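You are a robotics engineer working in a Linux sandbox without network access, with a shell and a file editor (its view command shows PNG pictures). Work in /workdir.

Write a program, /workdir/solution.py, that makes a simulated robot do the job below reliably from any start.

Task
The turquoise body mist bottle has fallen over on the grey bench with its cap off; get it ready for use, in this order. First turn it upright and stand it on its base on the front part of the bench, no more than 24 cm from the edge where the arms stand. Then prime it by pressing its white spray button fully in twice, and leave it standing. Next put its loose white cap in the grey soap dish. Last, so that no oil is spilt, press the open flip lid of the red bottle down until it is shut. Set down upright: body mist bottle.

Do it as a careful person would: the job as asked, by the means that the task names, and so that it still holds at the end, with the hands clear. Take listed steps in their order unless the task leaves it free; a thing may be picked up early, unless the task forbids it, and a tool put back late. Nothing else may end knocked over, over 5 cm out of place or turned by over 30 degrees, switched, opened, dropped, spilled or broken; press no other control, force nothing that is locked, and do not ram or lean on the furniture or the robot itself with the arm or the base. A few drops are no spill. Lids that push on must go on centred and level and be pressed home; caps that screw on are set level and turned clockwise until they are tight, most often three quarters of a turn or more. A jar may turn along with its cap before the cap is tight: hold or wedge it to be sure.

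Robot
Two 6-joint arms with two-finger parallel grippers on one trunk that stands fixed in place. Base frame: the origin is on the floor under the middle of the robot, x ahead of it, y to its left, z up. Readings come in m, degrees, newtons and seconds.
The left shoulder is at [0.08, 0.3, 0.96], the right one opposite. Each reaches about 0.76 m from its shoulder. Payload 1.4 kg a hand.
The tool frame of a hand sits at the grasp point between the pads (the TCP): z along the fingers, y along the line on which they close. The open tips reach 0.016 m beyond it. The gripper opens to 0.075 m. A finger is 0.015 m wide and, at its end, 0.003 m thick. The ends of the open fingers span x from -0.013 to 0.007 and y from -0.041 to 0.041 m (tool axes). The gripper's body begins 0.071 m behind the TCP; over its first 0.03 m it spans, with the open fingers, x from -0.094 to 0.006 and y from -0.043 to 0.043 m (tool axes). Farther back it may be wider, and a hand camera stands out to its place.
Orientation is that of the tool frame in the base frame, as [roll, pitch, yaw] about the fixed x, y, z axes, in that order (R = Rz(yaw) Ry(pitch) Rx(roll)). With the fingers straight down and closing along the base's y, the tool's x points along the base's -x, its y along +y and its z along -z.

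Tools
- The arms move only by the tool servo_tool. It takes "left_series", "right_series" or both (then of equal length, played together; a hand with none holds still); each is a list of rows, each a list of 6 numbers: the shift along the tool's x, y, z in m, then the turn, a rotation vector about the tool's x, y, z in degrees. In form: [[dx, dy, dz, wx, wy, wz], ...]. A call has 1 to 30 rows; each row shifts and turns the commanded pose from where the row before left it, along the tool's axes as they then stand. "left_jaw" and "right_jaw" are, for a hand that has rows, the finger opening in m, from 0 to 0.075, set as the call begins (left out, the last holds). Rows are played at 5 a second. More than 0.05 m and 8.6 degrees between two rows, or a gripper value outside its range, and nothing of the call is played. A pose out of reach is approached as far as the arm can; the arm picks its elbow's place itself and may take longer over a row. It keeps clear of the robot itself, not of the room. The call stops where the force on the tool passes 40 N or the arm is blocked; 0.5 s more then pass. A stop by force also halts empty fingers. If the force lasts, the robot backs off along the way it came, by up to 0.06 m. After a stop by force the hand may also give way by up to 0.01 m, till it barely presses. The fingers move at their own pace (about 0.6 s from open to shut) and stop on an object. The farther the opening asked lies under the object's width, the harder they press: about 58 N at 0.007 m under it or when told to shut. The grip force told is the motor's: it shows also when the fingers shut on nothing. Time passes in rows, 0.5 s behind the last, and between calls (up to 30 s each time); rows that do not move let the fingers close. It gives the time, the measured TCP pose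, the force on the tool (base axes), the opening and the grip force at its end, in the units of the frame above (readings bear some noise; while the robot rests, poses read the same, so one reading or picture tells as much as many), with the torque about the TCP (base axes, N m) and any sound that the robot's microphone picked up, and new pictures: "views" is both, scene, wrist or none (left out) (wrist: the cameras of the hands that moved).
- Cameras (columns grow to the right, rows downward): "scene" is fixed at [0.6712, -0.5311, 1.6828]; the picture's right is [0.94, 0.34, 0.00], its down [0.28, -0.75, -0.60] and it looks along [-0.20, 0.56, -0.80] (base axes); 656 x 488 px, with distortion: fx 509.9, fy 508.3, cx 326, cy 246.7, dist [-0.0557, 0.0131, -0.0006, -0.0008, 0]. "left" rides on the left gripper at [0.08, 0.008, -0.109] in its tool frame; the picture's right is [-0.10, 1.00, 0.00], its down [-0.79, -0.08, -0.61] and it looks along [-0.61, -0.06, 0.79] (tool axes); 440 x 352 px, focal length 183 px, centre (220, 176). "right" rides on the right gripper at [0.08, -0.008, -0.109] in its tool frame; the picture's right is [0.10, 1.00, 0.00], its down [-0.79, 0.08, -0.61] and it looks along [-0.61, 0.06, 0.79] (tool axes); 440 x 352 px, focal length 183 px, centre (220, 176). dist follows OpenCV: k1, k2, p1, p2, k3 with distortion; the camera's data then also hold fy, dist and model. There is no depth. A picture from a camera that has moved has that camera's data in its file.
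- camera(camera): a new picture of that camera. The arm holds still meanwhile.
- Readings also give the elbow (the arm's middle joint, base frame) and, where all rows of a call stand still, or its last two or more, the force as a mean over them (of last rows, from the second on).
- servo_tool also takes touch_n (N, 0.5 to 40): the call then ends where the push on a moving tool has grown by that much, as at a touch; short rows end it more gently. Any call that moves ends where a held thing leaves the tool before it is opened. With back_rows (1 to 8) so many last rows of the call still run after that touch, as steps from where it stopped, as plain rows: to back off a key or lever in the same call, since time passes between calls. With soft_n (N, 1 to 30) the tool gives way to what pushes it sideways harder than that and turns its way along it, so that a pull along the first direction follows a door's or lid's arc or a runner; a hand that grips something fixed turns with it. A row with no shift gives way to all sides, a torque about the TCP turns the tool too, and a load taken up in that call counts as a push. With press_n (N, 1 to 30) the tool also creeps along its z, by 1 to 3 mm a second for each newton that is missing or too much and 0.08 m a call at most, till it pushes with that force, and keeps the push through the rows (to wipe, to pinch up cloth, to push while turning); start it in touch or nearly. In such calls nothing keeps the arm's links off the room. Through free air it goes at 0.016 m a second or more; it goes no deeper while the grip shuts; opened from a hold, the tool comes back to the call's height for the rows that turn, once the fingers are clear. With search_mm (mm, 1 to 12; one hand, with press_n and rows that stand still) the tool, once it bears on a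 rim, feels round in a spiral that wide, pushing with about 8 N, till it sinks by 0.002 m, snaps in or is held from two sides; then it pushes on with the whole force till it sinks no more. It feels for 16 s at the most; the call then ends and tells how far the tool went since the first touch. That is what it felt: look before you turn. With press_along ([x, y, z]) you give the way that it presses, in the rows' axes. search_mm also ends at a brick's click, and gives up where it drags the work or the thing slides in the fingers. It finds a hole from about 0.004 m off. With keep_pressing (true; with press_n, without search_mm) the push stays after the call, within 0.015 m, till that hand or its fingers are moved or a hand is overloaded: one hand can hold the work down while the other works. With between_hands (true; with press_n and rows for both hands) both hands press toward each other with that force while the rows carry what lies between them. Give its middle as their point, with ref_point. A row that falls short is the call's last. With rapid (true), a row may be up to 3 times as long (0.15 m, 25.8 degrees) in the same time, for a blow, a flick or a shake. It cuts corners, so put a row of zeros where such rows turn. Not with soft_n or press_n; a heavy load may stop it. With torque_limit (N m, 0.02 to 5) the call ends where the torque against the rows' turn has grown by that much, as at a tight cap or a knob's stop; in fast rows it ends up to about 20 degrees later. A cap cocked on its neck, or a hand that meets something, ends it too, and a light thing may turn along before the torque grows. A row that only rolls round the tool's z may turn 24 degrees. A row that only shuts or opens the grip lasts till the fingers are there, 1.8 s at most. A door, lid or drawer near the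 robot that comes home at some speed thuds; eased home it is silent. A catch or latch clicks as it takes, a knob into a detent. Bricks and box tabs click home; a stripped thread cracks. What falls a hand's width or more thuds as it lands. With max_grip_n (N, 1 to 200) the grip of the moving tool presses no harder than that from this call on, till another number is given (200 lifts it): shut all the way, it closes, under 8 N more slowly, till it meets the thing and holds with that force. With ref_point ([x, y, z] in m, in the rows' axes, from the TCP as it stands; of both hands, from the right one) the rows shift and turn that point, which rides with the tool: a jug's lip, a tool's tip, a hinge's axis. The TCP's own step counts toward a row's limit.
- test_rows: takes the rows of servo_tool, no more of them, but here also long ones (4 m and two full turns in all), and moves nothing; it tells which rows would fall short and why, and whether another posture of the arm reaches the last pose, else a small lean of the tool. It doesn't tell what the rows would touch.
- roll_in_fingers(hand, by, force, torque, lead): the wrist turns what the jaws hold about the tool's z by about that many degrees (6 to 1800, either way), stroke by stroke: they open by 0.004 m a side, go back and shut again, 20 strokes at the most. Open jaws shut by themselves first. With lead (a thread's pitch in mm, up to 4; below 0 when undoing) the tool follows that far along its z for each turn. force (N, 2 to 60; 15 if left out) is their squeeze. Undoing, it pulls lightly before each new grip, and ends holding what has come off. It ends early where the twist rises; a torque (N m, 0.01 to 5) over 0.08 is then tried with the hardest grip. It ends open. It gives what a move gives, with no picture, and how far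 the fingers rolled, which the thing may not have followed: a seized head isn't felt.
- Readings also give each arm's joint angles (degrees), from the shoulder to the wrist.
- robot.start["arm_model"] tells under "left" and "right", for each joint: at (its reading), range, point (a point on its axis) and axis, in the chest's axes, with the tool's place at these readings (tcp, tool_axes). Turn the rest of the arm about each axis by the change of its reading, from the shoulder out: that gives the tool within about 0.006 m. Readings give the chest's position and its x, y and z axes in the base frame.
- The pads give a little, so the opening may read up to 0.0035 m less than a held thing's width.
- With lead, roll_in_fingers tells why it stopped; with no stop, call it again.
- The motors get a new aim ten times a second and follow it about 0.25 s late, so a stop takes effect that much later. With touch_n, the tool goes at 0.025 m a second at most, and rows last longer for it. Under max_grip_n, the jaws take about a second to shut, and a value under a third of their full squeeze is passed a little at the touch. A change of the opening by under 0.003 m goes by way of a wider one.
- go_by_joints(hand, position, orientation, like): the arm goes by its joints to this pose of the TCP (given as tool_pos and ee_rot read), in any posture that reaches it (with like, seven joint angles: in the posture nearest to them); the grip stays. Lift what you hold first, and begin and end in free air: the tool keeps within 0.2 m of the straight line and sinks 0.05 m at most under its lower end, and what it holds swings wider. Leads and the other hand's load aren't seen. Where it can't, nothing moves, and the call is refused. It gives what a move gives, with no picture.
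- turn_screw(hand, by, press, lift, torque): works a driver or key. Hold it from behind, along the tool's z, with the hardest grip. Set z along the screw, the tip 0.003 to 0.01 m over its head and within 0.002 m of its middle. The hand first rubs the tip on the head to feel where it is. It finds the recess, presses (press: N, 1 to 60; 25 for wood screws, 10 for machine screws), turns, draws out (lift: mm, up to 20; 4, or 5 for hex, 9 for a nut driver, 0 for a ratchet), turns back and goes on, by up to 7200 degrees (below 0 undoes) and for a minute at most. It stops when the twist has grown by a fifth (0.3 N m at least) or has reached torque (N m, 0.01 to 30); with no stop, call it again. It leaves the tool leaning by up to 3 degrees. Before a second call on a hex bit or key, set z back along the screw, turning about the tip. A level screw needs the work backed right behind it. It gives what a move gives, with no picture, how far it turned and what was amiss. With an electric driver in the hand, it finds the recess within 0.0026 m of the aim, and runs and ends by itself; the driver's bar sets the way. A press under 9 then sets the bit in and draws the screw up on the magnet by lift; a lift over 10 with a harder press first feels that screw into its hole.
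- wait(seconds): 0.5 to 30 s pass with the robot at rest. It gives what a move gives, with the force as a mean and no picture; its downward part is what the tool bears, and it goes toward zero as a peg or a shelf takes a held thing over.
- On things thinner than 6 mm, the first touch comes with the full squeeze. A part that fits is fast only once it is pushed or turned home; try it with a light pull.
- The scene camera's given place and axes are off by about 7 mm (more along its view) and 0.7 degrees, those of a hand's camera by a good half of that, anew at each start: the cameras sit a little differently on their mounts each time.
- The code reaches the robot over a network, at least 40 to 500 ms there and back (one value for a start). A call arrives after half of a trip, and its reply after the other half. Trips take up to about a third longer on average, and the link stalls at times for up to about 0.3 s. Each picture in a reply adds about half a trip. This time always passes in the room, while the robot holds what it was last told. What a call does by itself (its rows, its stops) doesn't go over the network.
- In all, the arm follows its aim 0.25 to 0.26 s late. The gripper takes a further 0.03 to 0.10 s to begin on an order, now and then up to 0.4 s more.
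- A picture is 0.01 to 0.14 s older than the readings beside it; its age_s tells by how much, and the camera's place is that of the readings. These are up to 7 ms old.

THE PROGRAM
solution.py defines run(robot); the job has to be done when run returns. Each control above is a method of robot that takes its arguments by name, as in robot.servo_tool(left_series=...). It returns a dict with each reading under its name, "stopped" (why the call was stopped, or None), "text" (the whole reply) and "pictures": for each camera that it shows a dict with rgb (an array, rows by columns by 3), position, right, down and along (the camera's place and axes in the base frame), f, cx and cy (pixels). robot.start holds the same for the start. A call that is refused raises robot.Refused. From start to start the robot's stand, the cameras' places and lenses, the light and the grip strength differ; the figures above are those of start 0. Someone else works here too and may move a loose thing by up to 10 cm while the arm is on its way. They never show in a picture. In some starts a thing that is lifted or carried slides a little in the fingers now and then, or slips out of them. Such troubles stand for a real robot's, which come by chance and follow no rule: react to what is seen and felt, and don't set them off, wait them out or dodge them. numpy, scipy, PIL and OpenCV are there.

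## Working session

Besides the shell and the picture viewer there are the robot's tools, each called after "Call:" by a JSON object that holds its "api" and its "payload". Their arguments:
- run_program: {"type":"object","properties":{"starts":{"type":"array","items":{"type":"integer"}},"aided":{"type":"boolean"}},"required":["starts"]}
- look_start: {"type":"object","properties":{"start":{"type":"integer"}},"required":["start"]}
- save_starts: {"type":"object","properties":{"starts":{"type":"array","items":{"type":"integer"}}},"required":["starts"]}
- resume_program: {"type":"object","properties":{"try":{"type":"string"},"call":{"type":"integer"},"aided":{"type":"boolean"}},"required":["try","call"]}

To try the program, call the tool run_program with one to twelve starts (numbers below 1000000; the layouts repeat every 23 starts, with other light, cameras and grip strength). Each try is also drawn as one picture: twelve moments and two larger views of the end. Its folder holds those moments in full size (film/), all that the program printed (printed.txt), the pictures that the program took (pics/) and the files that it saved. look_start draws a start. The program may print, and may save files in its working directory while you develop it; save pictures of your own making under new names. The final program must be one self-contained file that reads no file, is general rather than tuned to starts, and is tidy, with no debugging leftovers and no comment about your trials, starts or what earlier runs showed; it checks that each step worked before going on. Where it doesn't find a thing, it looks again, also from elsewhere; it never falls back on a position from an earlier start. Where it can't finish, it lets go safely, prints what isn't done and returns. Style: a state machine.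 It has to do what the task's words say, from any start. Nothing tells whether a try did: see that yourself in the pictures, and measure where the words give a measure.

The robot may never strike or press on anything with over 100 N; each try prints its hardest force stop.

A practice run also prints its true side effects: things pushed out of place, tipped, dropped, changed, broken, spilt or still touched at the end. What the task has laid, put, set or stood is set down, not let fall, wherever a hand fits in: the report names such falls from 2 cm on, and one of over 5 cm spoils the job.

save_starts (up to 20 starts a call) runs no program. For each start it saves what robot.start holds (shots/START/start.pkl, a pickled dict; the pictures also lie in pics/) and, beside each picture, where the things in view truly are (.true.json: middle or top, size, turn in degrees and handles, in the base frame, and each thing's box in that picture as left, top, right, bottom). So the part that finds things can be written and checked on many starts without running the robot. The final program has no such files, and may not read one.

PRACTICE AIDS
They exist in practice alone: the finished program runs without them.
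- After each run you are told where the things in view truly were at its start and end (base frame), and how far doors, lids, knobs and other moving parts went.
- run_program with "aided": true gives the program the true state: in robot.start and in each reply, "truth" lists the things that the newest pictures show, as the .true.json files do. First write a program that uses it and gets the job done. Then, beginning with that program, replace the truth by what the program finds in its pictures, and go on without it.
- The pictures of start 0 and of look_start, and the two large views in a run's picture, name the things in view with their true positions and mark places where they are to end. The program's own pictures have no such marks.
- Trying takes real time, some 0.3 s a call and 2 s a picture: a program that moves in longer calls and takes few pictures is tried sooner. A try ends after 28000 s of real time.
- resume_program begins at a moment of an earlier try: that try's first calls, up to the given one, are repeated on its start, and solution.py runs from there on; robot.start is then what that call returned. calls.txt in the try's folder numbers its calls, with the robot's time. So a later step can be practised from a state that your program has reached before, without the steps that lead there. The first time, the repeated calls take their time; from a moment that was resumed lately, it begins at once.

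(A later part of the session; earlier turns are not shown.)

```bash
cd /workdir/dev; cat p4_arm.py p5_plan.py
```

```text
# ---------------------------------------------------------------- the arms

JOINTS = [0, 1, 3, 4, 5, 6]
STIFFNESS = np.array([80.0, 80.0, 80.0, 10.0, 10.0, 10.0])     # N m per radian
FRICTION = np.radians([0.3, 0.21, 0.37, 0.33, 0.25, 0.3])       # lead that keeps a joint going
LOADED = np.radians([0.0, 0.9, 0.0, 0.0, 0.0, 0.0])             # more of it for each metre of reach
BACKLASH = np.radians(0.14)                                     # of the swing, to either side
RUN_UP = np.radians([0.35, 0.45, 0.55, 0.7, 0.7, 0.7])          # least turn that a joint makes truly
WIDE_OPEN = 0.075
FINGERTIP = np.array([0.0065, 0.0, 0.016])                      # the shut tips' lower corner
UNDERSIDE = np.array([0.008, 0.0, 0.001])                       # where they are laid on a lid

# Balls that fill a hand, as x, y, z and radius in its tool frame; a finger's y starts at its pad.
FINGER_BALLS = np.array([
    (0.004, 0.002, 0.013, 0.003), (-0.005, 0.002, 0.012, 0.003), (0.003, 0.003, 0.002, 0.004),
    (-0.011, 0.003, 0.003, 0.004), (0.002, 0.004, -0.012, 0.005), (-0.02, 0.004, -0.012, 0.005),
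    (-0.002, 0.008, -0.03, 0.009), (-0.027, 0.008, -0.03, 0.009), (-0.009, 0.014, -0.052, 0.016),
    (-0.038, 0.014, -0.052, 0.016)])
PALM_BALLS = np.array([(x, y, -0.095, 0.03) for x in (-0.02, -0.068) for y in (-0.025, 0.025)]
                      + [(-0.044, 0, -0.14, 0.045), (0.04, 0, -0.125, 0.015),
                         (0.08, 0, -0.118, 0.018)])


class Setback(Exception):
    """A step has not gone as planned."""


class Fingers:
    """The outline of the open fingers, as their own camera sees it."""

    INNER = [(0.0041, 0.0136), (-0.0036, 0.014), (-0.0101, 0.008), (-0.0236, -0.0095),
             (-0.034, -0.0275)]
    OUTER = [(0.0004, 0.0149), (0.0027, 0.0138), (0.0074, -0.0122), (0.0148, -0.0296),
             (0.0199, -0.042)]

    def __init__(self, gap):
        self.groups = []
        shares = np.linspace(0.1, 0.9, 5)[:, None]
        for side in (-1, 1):
            inner = np.array([(x, side * gap / 2, z) for x, z in self.INNER])
            outer = np.array([(0.006, side * (gap / 2 + y), z) for y, z in self.OUTER])
            for corners, outward in ((inner, (-1.0, 0.0, 1.0)), (outer, (0.0, side, 0.6))):
                self.groups += [(a + shares * (b - a), np.tile(b - a, (5, 1)),
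                                 np.tile(outward, (5, 1)), "dark")
                                for a, b in zip(corners, corners[1:])]

    def edges(self, _eye):
        return self.groups


def finger_balls(gap):
    one = FINGER_BALLS + [0, gap / 2, 0, 0]
    return np.r_[one, one * [1, -1, 1, 1]]


def turn_about(axis, a, b):
    """The angle about an axis that takes a to b, in radians."""
    return np.arctan2(axis @ np.cross(a, b), a @ b - (a @ axis) * (b @ axis))


class Chain:
    """The kinematics of one arm: a swing, three pitch joints, a yaw and a roll."""

    def __init__(self, start, side):
        model = start["arm_model"][side]
        chest = Pose(np.array(start["chest position"], float), np.array(start["chest axes"], float).T)
        tool = Rotation.from_matrix(np.transpose(model["tool_axes"])).as_matrix()
        self.zero = np.radians(model["at"])[JOINTS]
        self.low, self.high = np.radians(model["range"])[JOINTS].T
        self.axis = unit(np.array(model["axis"])[JOINTS] @ chest.R.T)
        self.point = chest.at(np.array(model["point"])[JOINTS])
        self.tool = chest @ Pose(np.array(model["tcp"], float), tool)
        self.wrist = self.point[5] + self.axis[5] * (self.axis[5] @ (self.point[4] - self.point[5]))

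    def frames(self, q):
        """The tool's pose, and each joint's axis and a point on it."""
        motion, joint_axes, points = ORIGIN, [], []
        for axis, point, turn in zip(self.axis, self.point, rot(self.axis * (q - self.zero)[:, None])):
            joint_axes.append(motion.R @ axis)
            points.append(motion.at(point))
            motion = motion @ Pose(point - turn @ point, turn)
        return motion @ self.tool, np.array(joint_axes), np.array(points)

    def pose(self, q):
        return self.frames(q)[0]

    def angles(self, pose):
        """The joint angles for a tool pose; the arm is stretched where that is out of reach."""
        axis, point, normal = self.axis, self.point, self.axis[1]
        motion = pose @ self.tool.inverse()
        wrist = motion.at(self.wrist) - point[0]
        swing = turn_about(axis[0], self.wrist - point[0], wrist)
        back = rot(-swing * axis[0])
        R, wrist = back @ motion.R, point[0] + back @ wrist
        pointing = R @ axis[5]
        ahead, across = unit(axis[5] - normal * (normal @ axis[5])), np.clip(pointing @ normal, -1, 1)
        yaw = turn_about(axis[4], axis[5], across * normal + np.sqrt(1 - across ** 2) * ahead)
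        pitch = turn_about(normal, ahead, pointing)
        pitched = rot(pitch * normal)
        roll = turn_about(axis[5], axis[4], (pitched @ rot(yaw * axis[4])).T @ R @ axis[4])
        upper, fore = point[2] - point[1], point[3] - point[2]
        reach = wrist - pitched @ (self.wrist - point[3]) - point[1]
        cosine = (reach @ reach - upper @ upper - fore @ fore) / (2 * norm(upper) * norm(fore))
        elbow = np.arccos(np.clip(cosine, -1, 1)) - turn_about(normal, upper, fore)
        shoulder = turn_about(normal, upper + rot(elbow * normal) @ fore, reach)
        q = self.zero + [swing, shoulder, elbow, pitch - shoulder - elbow, yaw, roll]
        return (q + np.pi) % (2 * np.pi) - np.pi

    def slack(self, q):
        """How many degrees a posture keeps from a stretched elbow."""
        upper, fore = np.diff(self.point[1:4], axis=0)
        return float(np.degrees(turn_about(self.axis[1], upper, fore) + q[2] - self.zero[2] - 0.2))

    def margin(self, q):
        """How many degrees a posture keeps from the joints' limits and from a stretched elbow."""
        return min(float(np.degrees(np.minimum(q - self.low, self.high - q).min())), self.slack(q))

    def eased(self, pose):
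        """The joint angles for a pose, with the hand leant outward about its tips if that is too far."""
        tip, sideways, options = pose.at(FINGERTIP), unit(np.cross(pose.p - self.point[0], UP)), []
        for lean in np.radians(np.arange(0, 10.1, 0.25)):
            R = rot(lean * sideways) @ pose.R
            options.append(self.angles(Pose(tip - R @ FINGERTIP, R)))
            if self.slack(options[-1]) > 9:
                break
        return max(options, key=self.slack)

    def friction(self, q):
        return FRICTION + LOADED * norm((self.pose(q).p - self.point[1])[:2])

    def lead(self, q, force):
        """By how much the joints must be led to push down with a force at the fingertips."""
        tool, joint_axes, points = self.frames(q)
        return np.cross(joint_axes, tool.at(FINGERTIP) - points) @ (-force * UP) / STIFFNESS

    def give(self, q):
        """How far the tool must be led for each newton of such a push."""
        return norm(self.pose(q + self.lead(q, 1.0)).p - self.pose(q).p)

    def balls(self, q, gap):
        """Balls that fill the hand and the arm, as rows of x, y, z and radius."""
        tool, _, points = self.frames(q)
        links = np.r_[np.linspace(points[1], points[2], 5), np.linspace(points[2], points[3], 5)[1:],
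                      points[4:]]
        return np.r_[placed(np.r_[finger_balls(gap), PALM_BALLS], tool),
                     np.c_[links, np.full(len(links), 0.042)]]

    def bend(self, start, end):
        """Postures on the straight way between two, in joint space."""
        move = self.pose(start).inverse() @ self.pose(end)
        count = max(np.degrees(np.abs(end - start)).max() / 4.5, norm(move.p) / 0.025,
                    np.degrees(norm(rotvec(move.R))) / 6.0, 1.0)
        return list(np.linspace(start, end, int(np.ceil(count)) + 1)[1:])

    def line(self, start, end, step=0.012):
        """Postures that take the tool straight from one pose to another."""
        turn = rotvec(end.R @ start.R.T)
        count = int(np.ceil(max(norm(end.p - start.p) / step, np.degrees(norm(turn)) / 3.0, 1.0)))
        return [self.eased(start.toward(end, share)) for share in np.arange(1, count + 1) / count]


class Arm:
    """One arm: its readings, its commanded posture and its camera."""

    def __init__(self, robot, side):
        self.robot, self.side = robot, side
        self.chain = Chain(robot.start, side)
        self.swing = np.radians(robot.start[side + "_joint angles"][0])
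        self.read(robot.start)
        self.goal = self.aim = self.q
        self.bias, self.samples = np.zeros(6), 0
        self.clicks = 0
        self.mount = self.find_mount(robot.start["pictures"][side])

    def read(self, reply):
        """Take the readings in; the arm trails the motor of its swing by the backlash."""
        turn = Rotation.from_euler("xyz", reply[self.side + "_ee_rot"], degrees=True)
        pose = Pose(np.array(reply[self.side + "_tool_pos"], float), turn.as_matrix())
        motor, base = self.chain.angles(pose)[0], self.chain.point[0]
        self.swing = np.clip(self.swing, motor - BACKLASH, motor + BACKLASH)
        self.pose = Pose(base, rot((self.swing - motor) * self.chain.axis[0])) @ pose.shifted(-base)
        self.q = self.chain.angles(self.pose)
        self.posture = [float(angle) for angle in reply[self.side + "_joint angles"]]
        self.gap = reply[self.side + "_finger_gap"]

    def find_mount(self, picture):
        """The camera's pose in the tool frame, set right by where it sees the fingers."""
        given = self.pose.inverse() @ camera_frame(picture)
        view, fingers = View(picture, given), [Fingers(self.gap)]
        shifts = grid(span(0.012, 0.0015), span(0.012, 0.0015), span(0.015, 0.003)) @ given.R.T
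        _, rough = best_shifts(view, fingers, ORIGIN, shifts)[0]
        found = fit(view, fingers, rough, (0.004,) * 3 + (0.01, 0.01, 0.3), frame=given.R)
        return found.pose.inverse() @ given if found.support > 0.5 else given

    def view(self):
        """A new picture from the hand's camera, with the gripper masked."""
        picture = self.robot.camera(camera=self.side)["pictures"][self.side]
        finger = np.array([(0.007, 0, 0.018), (-0.013, 0, 0.018), (0.007, 0.004, 0.018),
                           (0.007, 0.03, -0.06), (0.007, 0, -0.07), (-0.06, 0, -0.07),
                           (-0.06, 0.03, -0.07)]) + [0, self.gap / 2, 0]
        palm = grid((0.008, -0.09), (-0.06, 0.06), (-0.058, -0.14))
        hidden = [self.pose.at(corners) for corners in (finger, finger * [1, -1, 1], palm)]
        return View(picture, self.pose @ self.mount, hidden)

    def azimuth_to(self, point):
        return azimuth_of(point - self.chain.point[0])

    def play(self, aims, jaw=None, **options):
        """Command these joint angles, about one a row, and wait for the arm to come to rest."""
        if jaw is not None:
            options[self.side + "_jaw"] = jaw
        aims = np.clip(aims, self.chain.low + 0.02, self.chain.high - 0.02)
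        aims = [q for a, b in zip([self.aim, *aims], aims) for q in self.chain.bend(a, b)]
        for first in range(0, len(aims), 30):
            batch = aims[first:first + 30]
            poses = [self.chain.pose(q) for q in [self.aim] + batch]
            rows = [np.r_[a.local(b.p), np.degrees(rotvec(a.R.T @ b.R))].tolist()
                    for a, b in zip(poses, poses[1:])]
            reply = self.robot.servo_tool(**{self.side + "_series": rows}, **options)
            for swing in (np.array(batch) - self.bias)[:, 0]:
                self.swing = np.clip(self.swing, swing - 1.2 * FRICTION[0], swing + 1.2 * FRICTION[0])
            self.read(reply)
            self.clicks += "click" in str(reply.get("heard"))
            self.aim = batch[-1]
            if reply["stopped"] or "out of reach" in reply["text"]:
                self.anchor()
                raise Setback(f"the {self.side} arm was stopped: {reply['stopped'] or 'out of reach'}")

    def anchor(self):
        """Command the pose that the arm has, so that later rows start from a known one."""
        self.goal = self.aim = self.q
        turn = Rotation.from_matrix(self.pose.R).as_euler("xyz", degrees=True)
        self.read(self.robot.go_by_joints(hand=self.side, position=self.pose.p.tolist(),
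                                          orientation=turn.tolist(), like=self.posture))

    def follow(self, path, free=True, **options):
        """Go through these postures, each joint led by its friction and its standing error.

        The way ends gently. In free air the standing error is learnt from where it ends.
        """
        path = [self.goal, *path]
        path[-1:] = [path[-1] + share * (path[-2] - path[-1]) for share in (0.5, 0.25, 0.1, 0.0)]
        friction = self.chain.friction(path[-1])
        drag = np.clip(self.aim - self.q - self.bias, -friction, friction)
        one_way, aims = np.zeros(6), []
        for q, step in zip(path[1:], np.diff(path, axis=0)):
            drag = np.clip(drag + 8 * step, -friction, friction)
            one_way = np.where(step * one_way < 0, step, one_way + step)
            aims.append(q + self.bias + drag)
        self.goal = path[-1]
        self.play(aims + aims[-1:], **options)
        if free:
            miss, lead = norm(self.pose.p - self.chain.pose(self.goal).p), self.aim - self.q
            if miss > 0.035:
                self.follow([self.q], free=False)
                raise Setback(f"the {self.side} arm was held back")
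            learnt = np.where(np.abs(one_way) > 0.7 * RUN_UP, lead - drag,
                              np.clip(self.bias, lead - friction, lead + friction))
            self.samples = self.samples + 1 if miss < 0.014 else 1
            self.bias = self.bias + (learnt - self.bias) * np.clip(1.5 / self.samples, 0.3, 0.95)

    def settle(self, pose, onward, within=0.0015):
        """Come to a pose again from a little behind it, while it is missed by too much."""
        q = self.chain.eased(pose)
        pose = self.chain.pose(q)
        way = q - self.chain.angles(pose.shifted(-0.005 * onward))
        way = np.where(way < 0, -1, 1) * np.maximum(np.abs(way), RUN_UP)
        for attempt in range(3):
            if norm(self.pose.p - pose.p) < within * (1 + attempt / 4):
                break
            self.follow([q - share * way for share in (1.0, 1.0, 1.0, 0.85, 0.7, 0.55, 0.4, 0.0)])

    def glide(self, pose, step=0.012, **options):
        """Go straight to a pose."""
        path = self.chain.line(self.chain.pose(self.goal), pose, step)
        if min(map(self.chain.margin, path)) < min(-3.0, self.chain.margin(self.q)):
            raise Setback(f"the {self.side} arm cannot reach that far")
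        self.follow(path, **options)

    def trace(self, poses):
        """Go through these poses, in touch with something."""
        self.follow([self.chain.eased(pose) for pose in poses], free=False)

    def draw_back(self, shift):
< truncated lines 287-359 >
....colours(pixels)) & view.sees(pixels)]
        self.clutter = np.c_[found - 0.01 * UP, np.full(len(found), 0.03)]

    def shift(self, by):
        """Move all that is known toward where a hand finds it, as far as the cameras may differ."""
        by = np.clip(self.offset + by, -0.03, 0.03) - self.offset
        self.edge, self.level, self.offset = self.edge + by[0], self.level + by[2], self.offset + by
        self.clutter = self.clutter + [*by, 0]
        self.things = {name: seen._replace(pose=seen.pose.shifted(by))
                       for name, seen in self.things.items()}

    def obstacles(self, *but):
        left_out = [thing.name for thing in but]
        return np.concatenate([self.clutter] + [placed(seen.thing.balls, seen.pose)
                              for name, seen in self.things.items() if name not in left_out])

    def over_bench(self, balls):
        before, above = self.edge - balls[:, 0], balls[:, 2] - self.level
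        apart = np.where(before < 0, above, np.hypot(before, np.maximum(above, 0)))
        return float(min(np.min(apart - balls[:, 3]), np.min(0.66 - np.abs(balls[:, 1]) - balls[:, 3])))


def gap_between(balls, others):
    if not len(others):
        return 1.0
    apart = np.linalg.norm(balls[:, None, :3] - others[None, :, :3], axis=-1)
    return float(np.min(apart - balls[:, 3:] - others[:, 3]))


def cost_of(option):
    return option[0]


def backed(pose, by):
    return pose.shifted(-by * pose.R[:, 2])


def route(arm, goal, room, obstacles, gap):
    """A way for an empty hand to a posture: the first that keeps clear, else the clearest."""
    chain = arm.chain

    def clearance(q):
        balls = chain.balls(q, gap)
        return min(room.over_bench(balls), gap_between(balls, obstacles))

    def detours(q):
        pose = chain.pose(q)
        inward = -heading(arm.azimuth_to(pose.p))
        shifts = [0.05 * UP, 0.12 * UP, 0.08 * inward + 0.04 * UP, 0.15 * inward + 0.04 * UP,
                  0.12 * inward + 0.15 * UP, 0.25 * inward + 0.15 * UP]
        near = [chain.angles(pose.shifted(shift)) for shift in shifts]
        return [[]] + [[q] for q in near if chain.margin(q) > 3]

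    enough = min(0.04, clearance(arm.q) - 0.002, clearance(goal) - 0.002)
    best, most = None, -1.0
    options = sorted(product(enumerate(detours(arm.q)), enumerate(detours(goal))),
                     key=lambda pair: pair[0][0] + pair[1][0])
    for (_, out), (_, back) in options:
        stops = [arm.q] + out + back + [goal]
        path = [q for a, b in zip(stops, stops[1:]) for q in chain.bend(a, b)]
        least = min(map(clearance, path))
        if least > most:
            best, most = path, least
        if least >= enough:
            break
    if most < min(0.005, enough):
        raise Setback(f"the {arm.side} arm finds no clear way")
    return best


def strain(chain, postures, gap, room, obstacles):
    """How near these postures come to the joints' limits and to other things; None if too near."""
    margin = min(map(chain.margin, postures))
    if margin < 5:
        return None
    balls = np.concatenate([chain.balls(q, gap) for q in postures])
    clear = gap_between(balls, obstacles)
    if room.over_bench(balls) < 0.0 or clear < 0.004:
        return None
    return max(0.0, 20 - margin) / 10 + max(0.0, 0.035 - clear) / 0.008


def unrest(arm, q):
    """The cost of changing the arm's posture for this one."""
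    return 0.5 * norm(q - arm.q)


def jaw_for(thing):
    return min(WIDE_OPEN, 2 * thing.radius + 0.032)


def squeezed(pose, tool):
    """The pose in the tool frame that a thing on the bench takes when the pads close on it."""
    axis, across = pose.R[:, 2], tool.R[:, 1]
    square = unit(np.cross(UP, across) if abs(axis[2]) < 0.5 else axis - across * (across @ axis))
    turn = turn_between(axis, square * np.sign(square @ axis))
    hold = tool.inverse() @ Pose(tool.p + turn @ (pose.p - tool.p), turn @ pose.R)
    return hold.shifted([0, -hold.p[1], 0])


def ways_to_take(arm, sighting, awkward):
    """Groups of tool poses, with their costs, that leave a thing alike in the hand.

    An awkward way leans over a lying thing's side or closes askew, and so reaches farther.
    """
    thing, pose = sighting.thing, sighting.pose
    if is_upright(sighting):
        point, radial = pose.at([0, 0, 0.075 if thing is MIST else 0.033]), arm.azimuth_to(pose.p)
        for tilt, roll in product(range(20, 81, 10), (0, 180)):
            yield [(abs(tilt - 50) / 20 + abs(swing) / 30 + roll / 120,
                    Pose(point, tool_axes(radial + swing, tilt, roll))) for swing in span(75, 15)]
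        return
    heights = (0.075, 0.095, 0.11, 0.045) if thing is MIST else (0.025,)
    slants = grid(span(30, 10), span(24, 12)) if awkward else [(0, 0)]
    for (rank, height), lean, roll in product(enumerate(heights), span(50, 5 + 5 * awkward), (0, 180)):
        group = []
        for twist, skew in slants:
            over = rot(np.radians(twist) * pose.R[:, 2])
            R = axes(skew) @ over @ tool_axes(azimuth_of(-pose.R[:, 2]), lean, roll)
            rise = 0.001 + 0.0002 * abs(twist) + (0.002 if thing is CAP else 0.0)
            group.append((rank + abs(lean - 35) / 15 + abs(twist) / 10 + abs(skew) / 10,
                          Pose(pose.at([0, 0, height]) + rise * over @ UP, R)))
        yield group


def opening_for(sighting, tool):
    """The opening with which the fingers pass both the thing and the bench, if there is one."""
    thing, pose = sighting.thing, sighting.pose
    floor = pose.p[2] - sighting.stance.lift
    for jaw in np.arange(jaw_for(thing), 2 * thing.radius + 0.01, -0.004):
        balls = placed(finger_balls(jaw), tool)
        if np.min(balls[:, 2] - balls[:, 3]) > floor + 0.002:
            beside = np.linalg.norm(pose.local(balls[:, :3])[:, :2], axis=1) - balls[:, 3]
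            return jaw if beside.min() > thing.radius + 0.004 else None
    return None


def grips(arm, sighting, room, awkward):
    """The ways in which this arm can take a thing: their costs, tool poses and openings."""
    chain, obstacles = arm.chain, room.obstacles(sighting.thing)
    own = placed(sighting.thing.balls, sighting.pose)
    for group in ways_to_take(arm, sighting, awkward):
        options = []
        for cost, tool in group:
            jaw = chain.margin(chain.angles(tool)) > 5 and opening_for(sighting, tool)
            if jaw and gap_between(placed(PALM_BALLS, tool), own) > 0.008:
                postures = [chain.angles(pose) for pose in (tool, backed(tool, 0.04),
                            backed(tool, STANDOFF), tool.shifted(HOVER * UP))]
                effort = strain(chain, postures, jaw, room, obstacles)
                if effort is not None:
                    reach = norm((tool.p - chain.point[0])[:2])
                    options.append((cost + effort + 5 * reach + unrest(arm, postures[2]), tool, jaw))
        if options:
            yield min(options, key=cost_of)


def carry_path(arm, start, goal, thing, hold, room):
    """A way for a held thing between two postures, as low over the bench as keeps it clear."""
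    chain, obstacles = arm.chain, room.obstacles(thing)

    def balls(q):
        load = placed(thing.balls, chain.pose(q) @ hold)
        return np.r_[chain.balls(q, 2 * thing.radius), load]

    enough = min([0.02] + [gap_between(balls(q), obstacles) - 0.002 for q in (start, goal)])
    for height in (HOVER, 0.05, 0.08, 0.14, 0.24):
        stops = [start]
        for q in [start] + chain.bend(start, goal):
            rise = height - np.min(balls(q) @ [0, 0, 1, -1] - room.level)
            stops.append(chain.angles(chain.pose(q).shifted(rise * UP)))
        stops.append(goal)
        path = [q for a, b in zip(stops, stops[1:]) for q in chain.bend(a, b)]
        if all(chain.margin(q) > 3 and gap_between(balls(q), obstacles) >= enough for q in path):
            return path
    return None


def withdrawn(tool):
    """Where a hand goes after it has let a thing go."""
    return backed(tool, 0.06).shifted(0.01 * UP)


def release_jaw(thing, pose):
    return jaw_for(thing) if pose.R[2, 2] > 0.7 else 2 * thing.radius + 0.012


def delivery(arm, start, thing, hold, goals, room):
    """The easiest of the goals (cost, the thing's pose) for a held thing, with the way there."""
    chain, options = arm.chain, []
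    obstacles = room.obstacles(thing, DISH) if thing is CAP else room.obstacles(thing)
    for cost, goal in sorted(goals, key=cost_of):
        tool = goal @ hold.inverse()
        if tool.R[2, 2] > 0.6 or len(options) >= 60:
            continue
        down = chain.angles(tool)
        if chain.margin(down) > 5:
            postures = [chain.angles(tool.shifted(HOVER * UP)), down, chain.angles(withdrawn(tool))]
            effort = strain(chain, postures, release_jaw(thing, goal), room, obstacles)
            if effort is not None:
                options.append((cost + effort + 0.3 * norm(down - start), postures[0], goal))
    for _, over, goal in sorted(options, key=cost_of)[:6]:
        path = carry_path(arm, start, over, thing, hold, room)
        if path:
            return goal, path
    return None


def free_spots(arm, room, depths, step, clear):
    """Bare places on the bench before this arm, these far from the edge, with their cost."""
    obstacles, base = room.obstacles(MIST), arm.chain.point[0]
    for depth, aside in product(depths, span(0.15, step)):
        spot = np.array([room.edge + depth, base[1] + aside, room.level])
        if gap_between(np.array([[*spot, 0.0]]), obstacles) > clear:
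            yield 20 * norm((spot - base)[:2]), spot


def standing_goals(arm, room):
    return [(cost, Pose(spot, axes(spin)))
            for cost, spot in free_spots(arm, room, (0.065, 0.08, 0.10, 0.13), 0.03, 0.09)
            for spin in range(0, 360, 10)]


def lying_goals(arm, room):
    """Places to lay the bottle that are nearer, or turn its button more toward the arm."""
    def hardness(pose):
        toward = (arm.chain.point[0] - pose.at([0, 0, 0.08])) * [1, 1, 0]
        return 20 * norm(toward) + angle_between(pose.R[:, 2], toward) / 30

    now, goals = hardness(room.things[MIST.name].pose), []
    for (_, spot), azimuth in product(free_spots(arm, room, (0.08, 0.11), 0.075, 0.12), span(170, 17)):
        start = spot + MIST_RADIUS * UP - 0.08 * heading(180 + azimuth)
        cost = hardness(Pose(start, axes(180 + azimuth, 90)))
        if cost < now - 0.7:
            goals += [(cost, Pose(start, axes(180 + azimuth, 90, roll))) for roll in range(0, 360, 10)]
    return goals


def dish_goals(_arm, room):
    """Poses of the cap on the soap, standing or lying as it was found."""
    cap, dish = room.things[CAP.name], room.things[DISH.name]
    rest = dish.pose.at([0, 0, SOAP_TOP])
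    turns = [axes(spin) @ cap.pose.R for spin in range(0, 360, 10)]
    if is_upright(cap):
        return [(0.0, Pose(rest, R)) for R in turns]
    return [(2 * abs(R[:, 2] @ dish.pose.R[:, 0]),
             Pose(rest + CAP_RADIUS * UP - R[:, 2] * CAP_HEIGHT / 2, R)) for R in turns]


def plan_pick(arms, sighting, deliveries, room):
    """The best way to take a thing for the first of the deliveries (goals, state) that can be made.

    Some reach is kept spare, since a goal may turn out to be farther than it was seen.
    """
    thing, pose = sighting.thing, levelled(sighting)
    sighting = sighting._replace(pose=pose)
    for (goals_for, state), spare, awkward in product(deliveries, (0.025, 0.008), (False, True)):
        options = [(*grip, arm) for arm in arms for grip in grips(arm, sighting, room, awkward)]
        goals = {arm: [(cost, goal.shifted(spare * heading(arm.azimuth_to(goal.p))))
                       for cost, goal in goals_for(arm, room)] for arm in arms}
        for _, tool, jaw, arm in sorted(options, key=cost_of)[:30]:
            lifted = arm.chain.angles(tool.shifted(HOVER * UP))
            if delivery(arm, lifted, thing, squeezed(pose, tool), goals[arm], room):
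                return plan_of(arm, pose, backed(tool, STANDOFF), tool, jaw, state)
    raise Setback(f"no hand can take the {thing.name} to its place")


def plan_press(arms, bottle, room):
    """The way to have the fingertips just over the spray button that presses most stiffly."""
    pose = levelled(bottle, MIST_HEIGHT)
    button, obstacles, options = pose.at(MIST_HEIGHT * UP), room.obstacles(MIST), []
    for arm, tilt in product(arms, range(28, 66)):
        chain, azimuth = arm.chain, arm.azimuth_to(button)
        R = tool_axes(azimuth, tilt)
        tool = Pose(button - R @ FINGERTIP, R)
        q, over = chain.angles(tool), tool.shifted(PRESS_WAIT * UP)
        standoff = backed(Pose(over.p, tool_axes(azimuth, tilt + 9)), PRESS_STANDOFF)
        led = q + chain.lead(q, PRESS_FORCE)
        postures = [q, chain.angles(over), chain.angles(standoff)]
        effort = strain(chain, postures, 0.0, room, obstacles)
        if effort is not None and min(map(chain.margin, postures + [led])) > 12:
            options.append((2000 * chain.give(q) + 0.3 * effort, arm, standoff, over))
    if not options:
        raise Setback("no hand can reach the spray button")
    _, arm, standoff, over = min(options, key=cost_of)
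    return plan_of(arm, pose, standoff, over, 0.0)


def lid_corner(opening):
    """The lid's outer front corner, in the red bottle's frame."""
    return HINGE + rot([-np.radians(opening), 0, 0]) @ [0.0, -0.0295, LID_THICKNESS]


def lid_path(opening):
    """The way of the fingers on the lid. Nearly shut, its hinge is not seen: its middle is pressed."""
    if opening > 10:
        return [lid_corner(angle) for angle in np.linspace(opening, 0, 13)]
    return np.linspace([0, 0, lid_corner(opening)[2]], [0, 0, lid_corner(0)[2]], 13)


def plan_lid(arms, bottle, room):
    """The best way to hold nearly level fingers over the lid, if it can be from its hinge's side."""
    pose, options = levelled(bottle, HINGE[2]), []
    obstacles, own = room.obstacles(OIL), placed(OIL.balls, pose)
    for arm, tilt, swing in product(arms, range(60, 87, 5), span(30, 10)):
        R = tool_axes(arm.azimuth_to(pose.p) + swing, tilt)
        over, shut = (Pose(pose.at(point) - R @ UNDERSIDE, R)
                      for point in (lid_corner(60) + PRESS_WAIT * UP, lid_corner(0)))
        postures = [arm.chain.angles(tool) for tool in (over, shut, backed(over, PRESS_STANDOFF))]
        effort = strain(arm.chain, postures, LID_JAW, room, obstacles)
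        if effort is not None and gap_between(placed(PALM_BALLS, shut), own) > 0.01:
            crossing = R[:, 2] @ pose.R[:, 1]
            cost = abs(tilt - 80) / 8 + abs(swing) / 30 + 3 * min(abs(crossing + 0.7), 1.0)
            options.append((cost + effort, arm, over))
    if not options:
        raise Setback("no hand can reach the lid")
    _, arm, over = min(options, key=cost_of)
    return plan_of(arm, pose, backed(over, PRESS_STANDOFF), over, LID_JAW)
```

```bash
cd /workdir/dev; sed -n 1,330p p6_job.py
```

```text
# ---------------------------------------------------------------- the job

PARK = (0.34, 0.33, 0.93, 0, 5)         # x, y, z, azimuth and tilt of the left hand
LOOKOUTS = [PARK, (0.40, 0.14, 1.08, -25, 30), (0.40, 0.42, 1.08, -5, 30)]
FRONT_DEPTH = 0.24
MOST_TRIES = 7
MOST_SETBACKS = 14

# A thing in a hand: how it was seen before, its pose in the tool frame, and the state that
# brings it where it is to go.
Load = namedtuple("Load", "arm sighting hold state")


class Job:
    """The state machine. Each state is a method that returns the next state."""

    def __init__(self, robot):
        self.robot = robot
        self.arms = [Arm(robot, side) for side in ("left", "right")]
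        self.room = Room()
        self.fresh = set()
        self.busy = set()
        self.load = None
        self.tries = Counter()
        self.setbacks = 0
        self.standing = False
        self.presses = 0
        self.cap_released = False
        self.cap_in_dish = False
        self.lid_shut = False

    # ------------------------------------------------------------ looking

    def scene_view(self):
        """A new picture from the scene camera, shifted like all else that is known."""
        picture = self.robot.camera(camera="scene")["pictures"]["scene"]
        return View(picture, camera_frame(picture).shifted(self.room.offset * [1, 1, 0]))

    def find(self, view, thing, loose):
        """Search a picture for a thing and note it if it is found."""
        if thing is CAP:
            white = [arm.chain.balls(arm.q, arm.gap)[-11:] for arm in self.arms]
            white += [placed(seen.thing.balls, seen.pose) + [0, 0, 0, 0.005 * (seen.thing is MIST)]
                      for seen in self.room.things.values() if seen.thing is MIST or seen.thing is OIL]
            view = view.without(np.concatenate(white))
        for sighting in search(view, thing, loose):
            if merit(sighting) >= thing.sure and middle_of(sighting)[0] > self.room.edge - 0.015:
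                self.room.things[thing.name] = sighting
                self.fresh.add(thing.name)
                return sighting
        return None

    def find_all(self, view, things, loose):
        return all([self.find(view, thing, loose) for thing in things])

    def survey(self):
        """Note all that the scene camera sees."""
        if self.room.edge is not None:
            self.room.shift(-self.room.offset)
        view = self.scene_view()
        self.fresh.clear()
        self.room.edge = self.room.edge or find_edge(view)
        for arm in self.arms:
            self.room.edge = self.room.edge or find_edge(arm.view())
        if self.room.edge is None:
            raise Setback("the bench's edge is not seen")
        self.room.note_clutter(view)
        self.find_all(view, (MIST, OIL, DISH, CAP), False)

    def look_round(self, *things):
        """Look from other places until one picture shows these things; tell whether one did."""
        for station, arm in product(LOOKOUTS, self.arms):
            self.travel(arm, self.station(arm, station))
            found = self.find_all(arm.view(), things, True)
            found = found or self.find_all(self.scene_view(), things, False)
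            self.park(arm)
            if found:
                return True
        return False

    def need(self, thing):
        """A fresh sighting of a thing, from other places if the survey had none."""
        if thing.name not in self.fresh and not self.look_round(thing):
            raise Setback(f"the {thing.name} is not seen")
        return self.room.things[thing.name]

    def look_closely(self, view, thing, reach, anywhere=False):
        """Place a thing against the fingers of the hand whose picture this is."""
        before = self.room.things[thing.name]
        sighting = track(view, before, reach)
        if merit(sighting) < thing.sure + 0.05:
            sighting = max([sighting] + search(view, thing, True)[:1], key=merit)
        shift = middle_of(sighting) - middle_of(before)
        expected = not anywhere and norm(shift) < 0.007
        if merit(sighting) < thing.sure - (0.18 if expected else 0.08):
            self.find(self.scene_view(), thing, False)
            raise Setback(f"the {thing.name} is not where it was seen")
        turned = angle_between(sighting.pose.R[:, 2], before.pose.R[:, 2])
        moved = norm(shift) > reach + 0.01 or turned > 12
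        self.room.shift(shift * [0, 0, sighting.stance.tilt == before.stance.tilt] if moved else shift)
        self.room.things[thing.name] = sighting
        if moved and not anywhere:
            raise Setback(f"the {thing.name} has been moved")
        return sighting

    # ------------------------------------------------------------ moving

    @staticmethod
    def station(arm, place):
        x, y, z, azimuth, tilt = place
        side = 1 if arm.side == "left" else -1
        return Pose(np.array([x, side * y, z]), tool_axes(side * azimuth, tilt))

    def travel(self, arm, pose, jaw=None):
        """Take an empty hand to a pose by a clear way."""
        self.busy.add(arm)
        others = [other.chain.balls(other.q, other.gap) for other in self.arms if other is not arm]
        obstacles = np.concatenate([self.room.obstacles()] + others)
        path = route(arm, arm.chain.angles(pose), self.room, obstacles, max(arm.gap, jaw or 0.0))
        arm.follow(path, jaw=jaw, max_grip_n=200)

    def park(self, arm):
        self.travel(arm, self.station(arm, PARK))
        self.busy.remove(arm)

    def approach(self, thing, planner):
        """Bring a hand before a thing, planning anew from what that hand sees; return the plan."""
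        sighting, looker = self.need(thing), None
        for _ in range(4):
            plan = planner(sighting)
            arm, standoff = plan.arm, aimed(plan, sighting, 0.0)
            miss = arm.pose.inverse() @ standoff
            if arm is looker and norm(miss.p) < 0.05 and np.degrees(norm(rotvec(miss.R))) < 16:
                return plan
            for other in self.busy - {arm}:
                self.park(other)
            self.travel(arm, standoff, plan.jaw)
            sighting, looker = self.look_closely(arm.view(), thing, 0.04, anywhere=True), arm
        raise Setback(f"no hand comes to rest before the {thing.name}")

    def close_in(self, plan, thing):
        """Go from the standoff to the planned pose, with a look on the way; return the sighting."""
        arm, sighting = plan.arm, self.room.things[thing.name]
        for start, end in ((0.1, 0.55), (0.55, 1.0)):
            if end == 1.0:
                sighting = self.look_closely(arm.view(), thing, 0.015)
            if norm(aimed(plan, sighting, start).p - arm.pose.p) > 0.012 * (1.1 - start):
                arm.glide(aimed(plan, sighting, start), jaw=plan.jaw)
            arm.glide(aimed(plan, sighting, end), 0.008, jaw=plan.jaw)
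        return sighting

    def take(self, thing, deliveries):
        """Grip and lift a thing, and return the state that brings it to its place."""
        plan = self.approach(thing, lambda seen: plan_pick(self.arms, seen, deliveries, self.room))
        arm, sighting = plan.arm, self.close_in(plan, thing)
        arm.settle(aimed(plan, sighting, 1.0), arm.pose.R[:, 2], 0.003)
        self.load = Load(arm, sighting, squeezed(sighting.pose, arm.pose), plan.state)
        arm.grip(0.0, 200 if thing is MIST else 15)
        self.check_grip()
        lifted = arm.pose.shifted(0.025 * UP)
        arm.glide(lifted, 0.008)
        arm.settle(lifted, UP, 0.012)
        self.check_grip()
        return plan.state

    def holds(self):
        return self.load and abs(self.load.arm.gap + 0.001 - 2 * self.load.sighting.thing.radius) < 0.005

    def check_grip(self):
        if not self.holds():
            raise Setback(f"the {self.load.sighting.thing.name} is not between the fingers")

    def check_hold(self, view):
        """See how the load now sits in the fingers."""
        arm, sighting, hold, _ = self.load
        seen = track_held(view, sighting._replace(pose=arm.pose @ hold), arm.pose)
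        if seen.support > 0.42 and seen.seen > 0.25:
            self.load = self.load._replace(hold=arm.pose.inverse() @ seen.pose)

    def carry(self, goals):
        """Bring the load over the easiest of its goals, and return that goal."""
        arm, sighting, hold, _ = self.load
        plan = delivery(arm, arm.q, sighting.thing, hold, goals, self.room)
        if plan is None:
            raise Setback(f"there is no way to set the {sighting.thing.name} down as it is held")
        arm.follow(plan[1])
        self.check_grip()
        return plan[0]

    def lower_onto(self, goal, start, step):
        """Lower the load from this height over its goal until it bears on something."""
        arm, sighting, hold, _ = self.load
        over = (goal @ hold.inverse()).shifted(start * UP)
        arm.glide(over, 0.006)
        arm.settle(over, -UP, step / 2)
        if not arm.lower(start + 0.04, step):
            raise Setback(f"the {sighting.thing.name} finds nothing to rest on")
        self.check_grip()

    def let_go(self):
        arm, sighting, hold, _ = self.load
        thing, pose = sighting.thing, arm.pose @ hold
        stance = thing.stances[0 if pose.R[2, 2] > 0.7 else 1]
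        self.room.things[thing.name] = sighting._replace(pose=pose, stance=stance)
        arm.grip(max(release_jaw(thing, pose), min(WIDE_OPEN, arm.gap + 0.012)))
        self.load = None
        arm.draw_back(withdrawn(arm.pose).p - arm.pose.p)

    def set_mist_down(self, goals):
        """Set the bottle on one of the goals; it is let go only if it rests there truly."""
        arm, taken = self.load.arm, self.load.sighting
        # The bottle rested on the bench: the lean that it was seen with is the error of the hand's readings.
        skew = taken.pose.R @ levelled(taken).R.T
        goal = self.carry([(cost, Pose(goal.p, skew @ goal.R)) for cost, goal in goals])
        self.check_hold(arm.view())
        self.lower_onto(goal, 0.022, 0.005)
        self.check_hold(arm.view())
        if angle_between((arm.pose @ self.load.hold).R[:, 2], goal.R[:, 2]) > 8:
            raise Setback("the body mist bottle has swung in the fingers")
        self.let_go()
        return self.review

    # ------------------------------------------------------------ states

    def begin(self):
        """Draw both hands back from the bench, out of the scene camera's way."""
        for arm in self.arms:
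            arm.anchor()
            arm.glide(self.station(arm, PARK), 0.02)
        return self.review

    def review(self):
        """Look over the bench and choose the first step that is not done."""
        for arm in list(self.busy):
            self.park(arm)
        if self.setbacks > MOST_SETBACKS:
            return None
        self.survey()
        bottle = self.need(MIST)
        depth = bottle.pose.p[0] - self.room.edge
        self.standing = is_upright(bottle) and depth < FRONT_DEPTH - 2 * MIST_RADIUS
        if not self.standing:
            self.presses = 0
        if self.cap_released:
            seen = CAP.name in self.fresh or self.look_round(DISH, CAP)
            self.cap_in_dish = not seen or is_in_dish(self.room.things[CAP.name], self.room.things[DISH.name])
        steps = [step for step, done, _ in self.steps() if not done]
        if not steps:
            return None
        self.tries[steps[0].__name__] += 1
        return steps[0] if self.tries[steps[0].__name__] <= MOST_TRIES else None

    def pick_mist(self):
        return self.take(MIST, [(standing_goals, self.stand_mist), (lying_goals, self.turn_mist)])

    def turn_mist(self):
        return self.set_mist_down(lying_goals(self.load.arm, self.room))

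    def stand_mist(self):
        return self.set_mist_down(standing_goals(self.load.arm, self.room))

    def prime(self):
        plan = self.approach(MIST, lambda bottle: plan_press(self.arms, bottle, self.room))
        self.close_in(plan, MIST)
        arm, misses = plan.arm, 0
        while self.presses < 2:
            if self.touch_button(arm):
                self.press_button(arm)
                self.presses += 1
            elif (misses := misses + 1) > 2:
                raise Setback("the fingers do not come down on the middle of the spray button")
            arm.draw_back(PRESS_WAIT * UP)
        arm.draw_back(0.01 * UP - 0.04 * arm.pose.R[:, 2])
        return self.review

    def touch_button(self, arm):
        """Lay the fingertips on the button; tell whether they are near enough to its middle."""
        button = self.look_closely(arm.view(), MIST, 0.012).pose.at(MIST_HEIGHT * UP)
        R = arm.chain.pose(arm.goal).R
        touch = Pose(button - R @ FINGERTIP, R)
        arm.glide(touch.shifted(0.007 * UP), 0.003)
        arm.settle(touch.shifted(0.007 * UP), -UP)
        arm.glide(touch, 0.002, free=False)
        return norm((arm.pose.at(FINGERTIP) - button)[:2]) < 0.0025

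    @staticmethod
    def press_button(arm):
        """Press the button under the fingertips until it clicks, then on to the end of its travel.

        The hand's drift is taken back after each push, so that the bottle does not lean.
        """
        rest, aim, clicks, start = arm.aim, arm.aim, arm.clicks, arm.pose.at(FINGERTIP)
        try:
            for before, force in ((0.0, 6.0), (6.0, 11.0), (11.0, 13.5)):
                drift = arm.push(aim, np.linspace(before, force, 4)[1:]) - start
                if norm(drift) > 0.018:
                    raise Setback("the fingers missed the spray button")
                aim = arm.chain.angles(arm.chain.pose(aim).shifted(drift * [-0.7, -0.7, 0]))
                if arm.clicks > clicks:
                    break
            last = min(PRESS_FORCE, MOST_LEAD / arm.chain.give(aim))
            stroke = np.interp(range(1, 11), (0, 4, 7, 10), (force, PRESS_FORCE, PRESS_FORCE, last))
            depth = (start - arm.push(aim, stroke))[2]
            if arm.clicks == clicks or not 0.005 < depth < 0.022:
                raise Setback("the spray button did not go fully in")
        finally:
            arm.play([rest])

    def pick_cap(self):
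        self.need(DISH)
        return self.take(CAP, [(dish_goals, self.place_cap)])

    def place_cap(self):
        """Set the cap on the very middle of the rounded soap."""
        arm = self.load.arm
        goal = self.carry(dish_goals(arm, self.room))
        offset = goal.p - self.room.things[DISH.name].pose.at(SOAP_TOP * UP)
        view = arm.view()
        soap = soap_top(view, self.look_closely(view, DISH, 0.035))
        self.check_hold(view)
        held = arm.pose @ self.load.hold
        # The dish is level: the lean that it is seen with is the error of the hand's readings.
        way = turn_between(soap.R[:, 2], UP) @ (soap.p - held.p) + offset
        swung = angle_between(held.R[:, 2], goal.R[:, 2]) > 8
        self.lower_onto(Pose(held.p + way, goal.R if swung else held.R), 0.01, 0.0035)
        arm.relax()
        self.cap_released = True
        self.let_go()
```

```bash
cd /workdir/dev; sed -n '331,$p' p6_job.py; cat tail.py
```

```text
        return self.review

    def shut_lid(self):
        plan = self.approach(OIL, lambda bottle: plan_lid(self.arms, bottle, self.room))
        self.close_in(plan, OIL)
        arm, view, clicks = plan.arm, plan.arm.view(), plan.arm.clicks
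        opening, bottle = lid_opening(view, self.look_closely(view, OIL, 0.012).pose)
        if opening > 70:
            raise Setback("the lid is open too far to be pressed down")
        R = arm.chain.pose(arm.goal).R
        arc = [Pose(bottle.at(point) - R @ UNDERSIDE, R) for point in lid_path(opening)]
        self.fold_lid(arm, arc, bottle, hinge_seen(view, bottle))
        home = self.press_lid(arm, clicks, arc[-1].p[2])
        arm.draw_back(0.025 * UP)
        arm.draw_back(-0.04 * R[:, 2])
        self.lid_shut = home and lid_opening(arm.view(), bottle)[0] <= 10
        return self.review

    @staticmethod
    def fold_lid(arm, arc, bottle, hinge):
        """Lay the fingers on the lid's top corner and follow its arc in short stages.

        A push from the side would tip the light bottle sooner than it folds the lid. So after each
        stage the fingers shift against any lean of the bottle, and press more if they stay behind.
        """
        arm.glide(arc[0].shifted(0.011 * UP), 0.003)
        arm.settle(arc[0].shifted(0.011 * UP), -UP)
        arm.glide(arc[0].shifted(0.001 * UP), 0.002, free=False)
        clicks, across, shift = arm.clicks, bottle.R[:, 1], -0.003 * UP
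        for stage in [arc[k:k + 2] for k in range(1, len(arc), 2)] + 2 * [arc[-1:]]:
            arm.trace([pose.shifted(shift) for pose in stage])
            if arm.clicks > clicks:
                return
            lean = (hinge_seen(arm.view(), bottle) - hinge) @ across
            if abs(lean) > 0.016:
                arm.glide(arm.pose.shifted(-lean * across), 0.003, free=False)
                raise Setback("the red bottle leans instead of its lid")
            behind = arm.pose.p[2] - stage[-1].p[2]
            shift = shift - (lean - np.clip(lean, -0.002, 0.002)) * across
            shift = shift - np.clip(0.7 * behind, -0.002, 0.004) * UP

    @staticmethod
    def press_lid(arm, clicks, height):
        """Press on the lid until it has clicked or bears the whole force; tell whether it did."""
        rest, force, home = arm.aim, 0.0, False
        while not home and arm.pose.p[2] > height - 0.01:
            arm.push(rest, force + np.array([0.25, 0.5, 0.75]))
            force += 0.75
            home = arm.clicks > clicks or force >= LID_FORCE
        arm.push(rest, np.linspace(force, 0.0, 5)[1:])
        return home

    def recover(self):
        """Try again with a load that is still held, or put it back; else draw the hands back."""
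        if self.load:
            self.load.arm.play([self.load.arm.aim] * 5)
        if self.load and self.load.arm.gap > 0.005:
            self.tries["delivery"] += 1
            if not self.holds() or self.tries["delivery"] % 3 == 0 or self.setbacks > MOST_SETBACKS:
                return self.put_back
            self.load.arm.draw_back(0.02 * UP)
            return self.load.state
        self.load = None
        for arm in self.busy:
            arm.draw_back(0.025 * UP - 0.04 * arm.pose.R[:, 2])
        return self.review

    def put_back(self):
        """Set the load down where it was taken, or else where it is."""
        arm, sighting, hold, _ = self.load
        plan = delivery(arm, arm.q, sighting.thing, hold, [(0.0, sighting.pose)], self.room)
        if plan and self.holds():
            arm.follow(plan[1])
        arm.lower(0.3, 0.005)
        self.let_go()
        return self.review

    def after_setback(self):
        self.setbacks += 1
        return self.recover if self.setbacks <= MOST_SETBACKS + 4 else None

    def steps(self):
        """The job's steps in their order: the state that begins each, whether it is done, its name."""
        return [(self.pick_mist, self.standing, "standing the body mist bottle at the front"),
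                (self.prime, self.presses >= 2, "priming it"),
                (self.pick_cap, self.cap_in_dish, "putting its cap in the soap dish"),
                (self.shut_lid, self.lid_shut, "shutting the red bottle's lid")]


def run(robot):
    job = Job(robot)
    state = job.begin
    while state:
        try:
            state = state()
        except (Setback, robot.Refused) as trouble:
            print(f"{state.__name__}: {trouble}")
            state = job.after_setback()
    undone = [name for _, done, name in job.steps() if not done]
    print("Not done: " + "; ".join(undone) + "." if undone else "The job is done.")


# ---- dev only
import pickle as _pk, time as _tm
np.set_printoptions(precision=4, suppress=True, linewidth=200)
_F = open('dbg.txt', 'w'); _print = print
def _p(*a): _print(*a, file=_F, flush=True)
def print(*a): _print(*a); _p('!!', *a)
_LOG = []; _T = {}; _VIEWS = []
_N = {MIST.name: 'body mist bottle', CAP.name: 'spray cap', DISH.name: 'soap dish', OIL.name: 'hair oil bottle'}
def _truth(r):
    for t in r.get('truth') or []: _T[t['name']] = t
def _brief():
    o = ''
    for k, n in (('M', 'body mist bottle'), ('C', 'spray cap'), ('R', 'hair oil bottle'), ('D', 'soap dish')):
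        if n in _T: o += ' %s%s t%s' % (k, [round(1000 * x) for x in _T[n]['centre']], _T[n].get('tilt'))
    for k, n in (('b', 'body mist spray button'), ('l', 'hair oil flip lid')):
        if n in _T: o += ' %s=%s' % (k, _T[n].get('now'))
    return o.replace(', ', ',')
class _Proxy:
    def __init__(s, r): s.r = r; s.start = r.start; s.Refused = r.Refused; s.n = 0; _truth(r.start)
    def __getattr__(s, name):
        def call(**k):
            import sys
            f = sys._getframe(1); chain = []
            while f and f.f_code.co_name != '_run': chain.append(f.f_code.co_name); f = f.f_back
            r = getattr(s.r, name)(**k); s.n += 1; _truth(r)
            where = '/'.join([c for c in chain[::-1] if c not in ('play', 'follow', 'w', 'run')])
            _LOG.append((s.n, where, name, k, {a: b for a, b in r.items() if a != 'pictures'}, dict(_T)))
            if name == 'servo_tool':
                side = 'left' if 'left_series' in k else 'right'
                _p('%3d t%.0f %s %s n%d %s g%.1f %s %s|%s' % (s.n, r['t'], where, side[0], len(k[side + '_series']), np.round(np.array(r[side + '_tool_pos']) * 1000, 1), 1000 * r[side + '_finger_gap'], r.get('heard') or '', r['stopped'] or '', _brief()))
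            elif name == 'camera': _P[0] = (s.n, r['pictures']); _PICS[s.n] = r['pictures']
            return r
        return call
_P = [None]; _PICS = {}
def _say(tag, s):
    t = _T.get(_N[s.thing.name]); e = ''
    if t:
        c = s.pose.at([0, 0, {MIST.name: .081, CAP.name: .0245, DISH.name: .012, OIL.name: .0815}[s.thing.name]]); e = np.round((c - t['centre']) * 1000, 1)
    _p('    %s %s st%d sup%.2f seen%.2f p%s tilt%.1f az%.0f err%s' % (tag, s.thing.name, [x is s.stance for x in s.thing.stances].index(True), s.support, s.seen, np.round(s.pose.p * 1000), angle_between(s.pose.R[:, 2], UP), azimuth_of(s.pose.R[:, 2 if s.stance.tilt else 0]), e))
def _rec(tag, view, s, before=None):
    _VIEWS.append(dict(tag=tag, n=_P[0][0], pic=list(_P[0][1].values())[0], frame=tuple(view.frame), free=view.free, thing=s.thing.name, stance=[x is s.stance for x in s.thing.stances].index(True), pose=tuple(s.pose), sup=s.support, before=before and tuple(before.pose), truth=dict(_T)))
_track, _held, _search, _follow = track, track_held, search, Arm.follow
def track(view, s, reach):
    o = _track(view, s, reach); _say('track', o); _rec('track', view, o, s); return o
def track_held(view, s, tool):
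    o = _held(view, s, tool); _say('held', o); _rec('held', view, o, s)
    _p('      slid', np.round((tool.local(o.pose.p) - tool.local(s.pose.p)) * 1000, 1), 'swung %.1f' % angle_between(o.pose.R[:, 2], s.pose.R[:, 2])); return o
def search(view, thing, loose=False):
    o = _search(view, thing, loose)
    if o: _say('search', o[0]); _rec('search', view, o[0])
    return o
def w(self, path, free=True, **k):
    _follow(self, path, free, **k)
    _p('      miss', np.round((self.pose.p - self.chain.pose(path[-1]).p) * 1000, 1), 'dq', np.round(np.degrees(self.q - path[-1]), 2), 'bias', np.round(np.degrees(self.bias), 2))
Arm.follow = w
_lo, _hs = lid_opening, hinge_seen
def lid_opening(view, b):
    o = _lo(view, b); _p('    opening', o[0], 'corner', np.round(o[1].at(lid_corner(o[0])) * 1000, 1)); return o
def hinge_seen(view, p):
    o = _hs(view, p); _p('    hinge', np.round(o * 1000, 1)); _rec('hinge', view, Sighting(OIL, OIL.stances[0], p.shifted(o - p.at(HINGE)), 0, 0)); return o
_ONLY = ONLY_STEPS
if _ONLY:
    _steps = Job.steps
    Job.steps = lambda s: [x for i, x in enumerate(_steps(s)) if i in _ONLY]
_run0 = run
def _run(robot):
    try: _run0(_Proxy(robot))
    finally: _pk.dump((_LOG, _VIEWS, robot.start, _PICS), open('log.pkl', 'wb')); _p('cpu', _tm.process_time())
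run = _run
```

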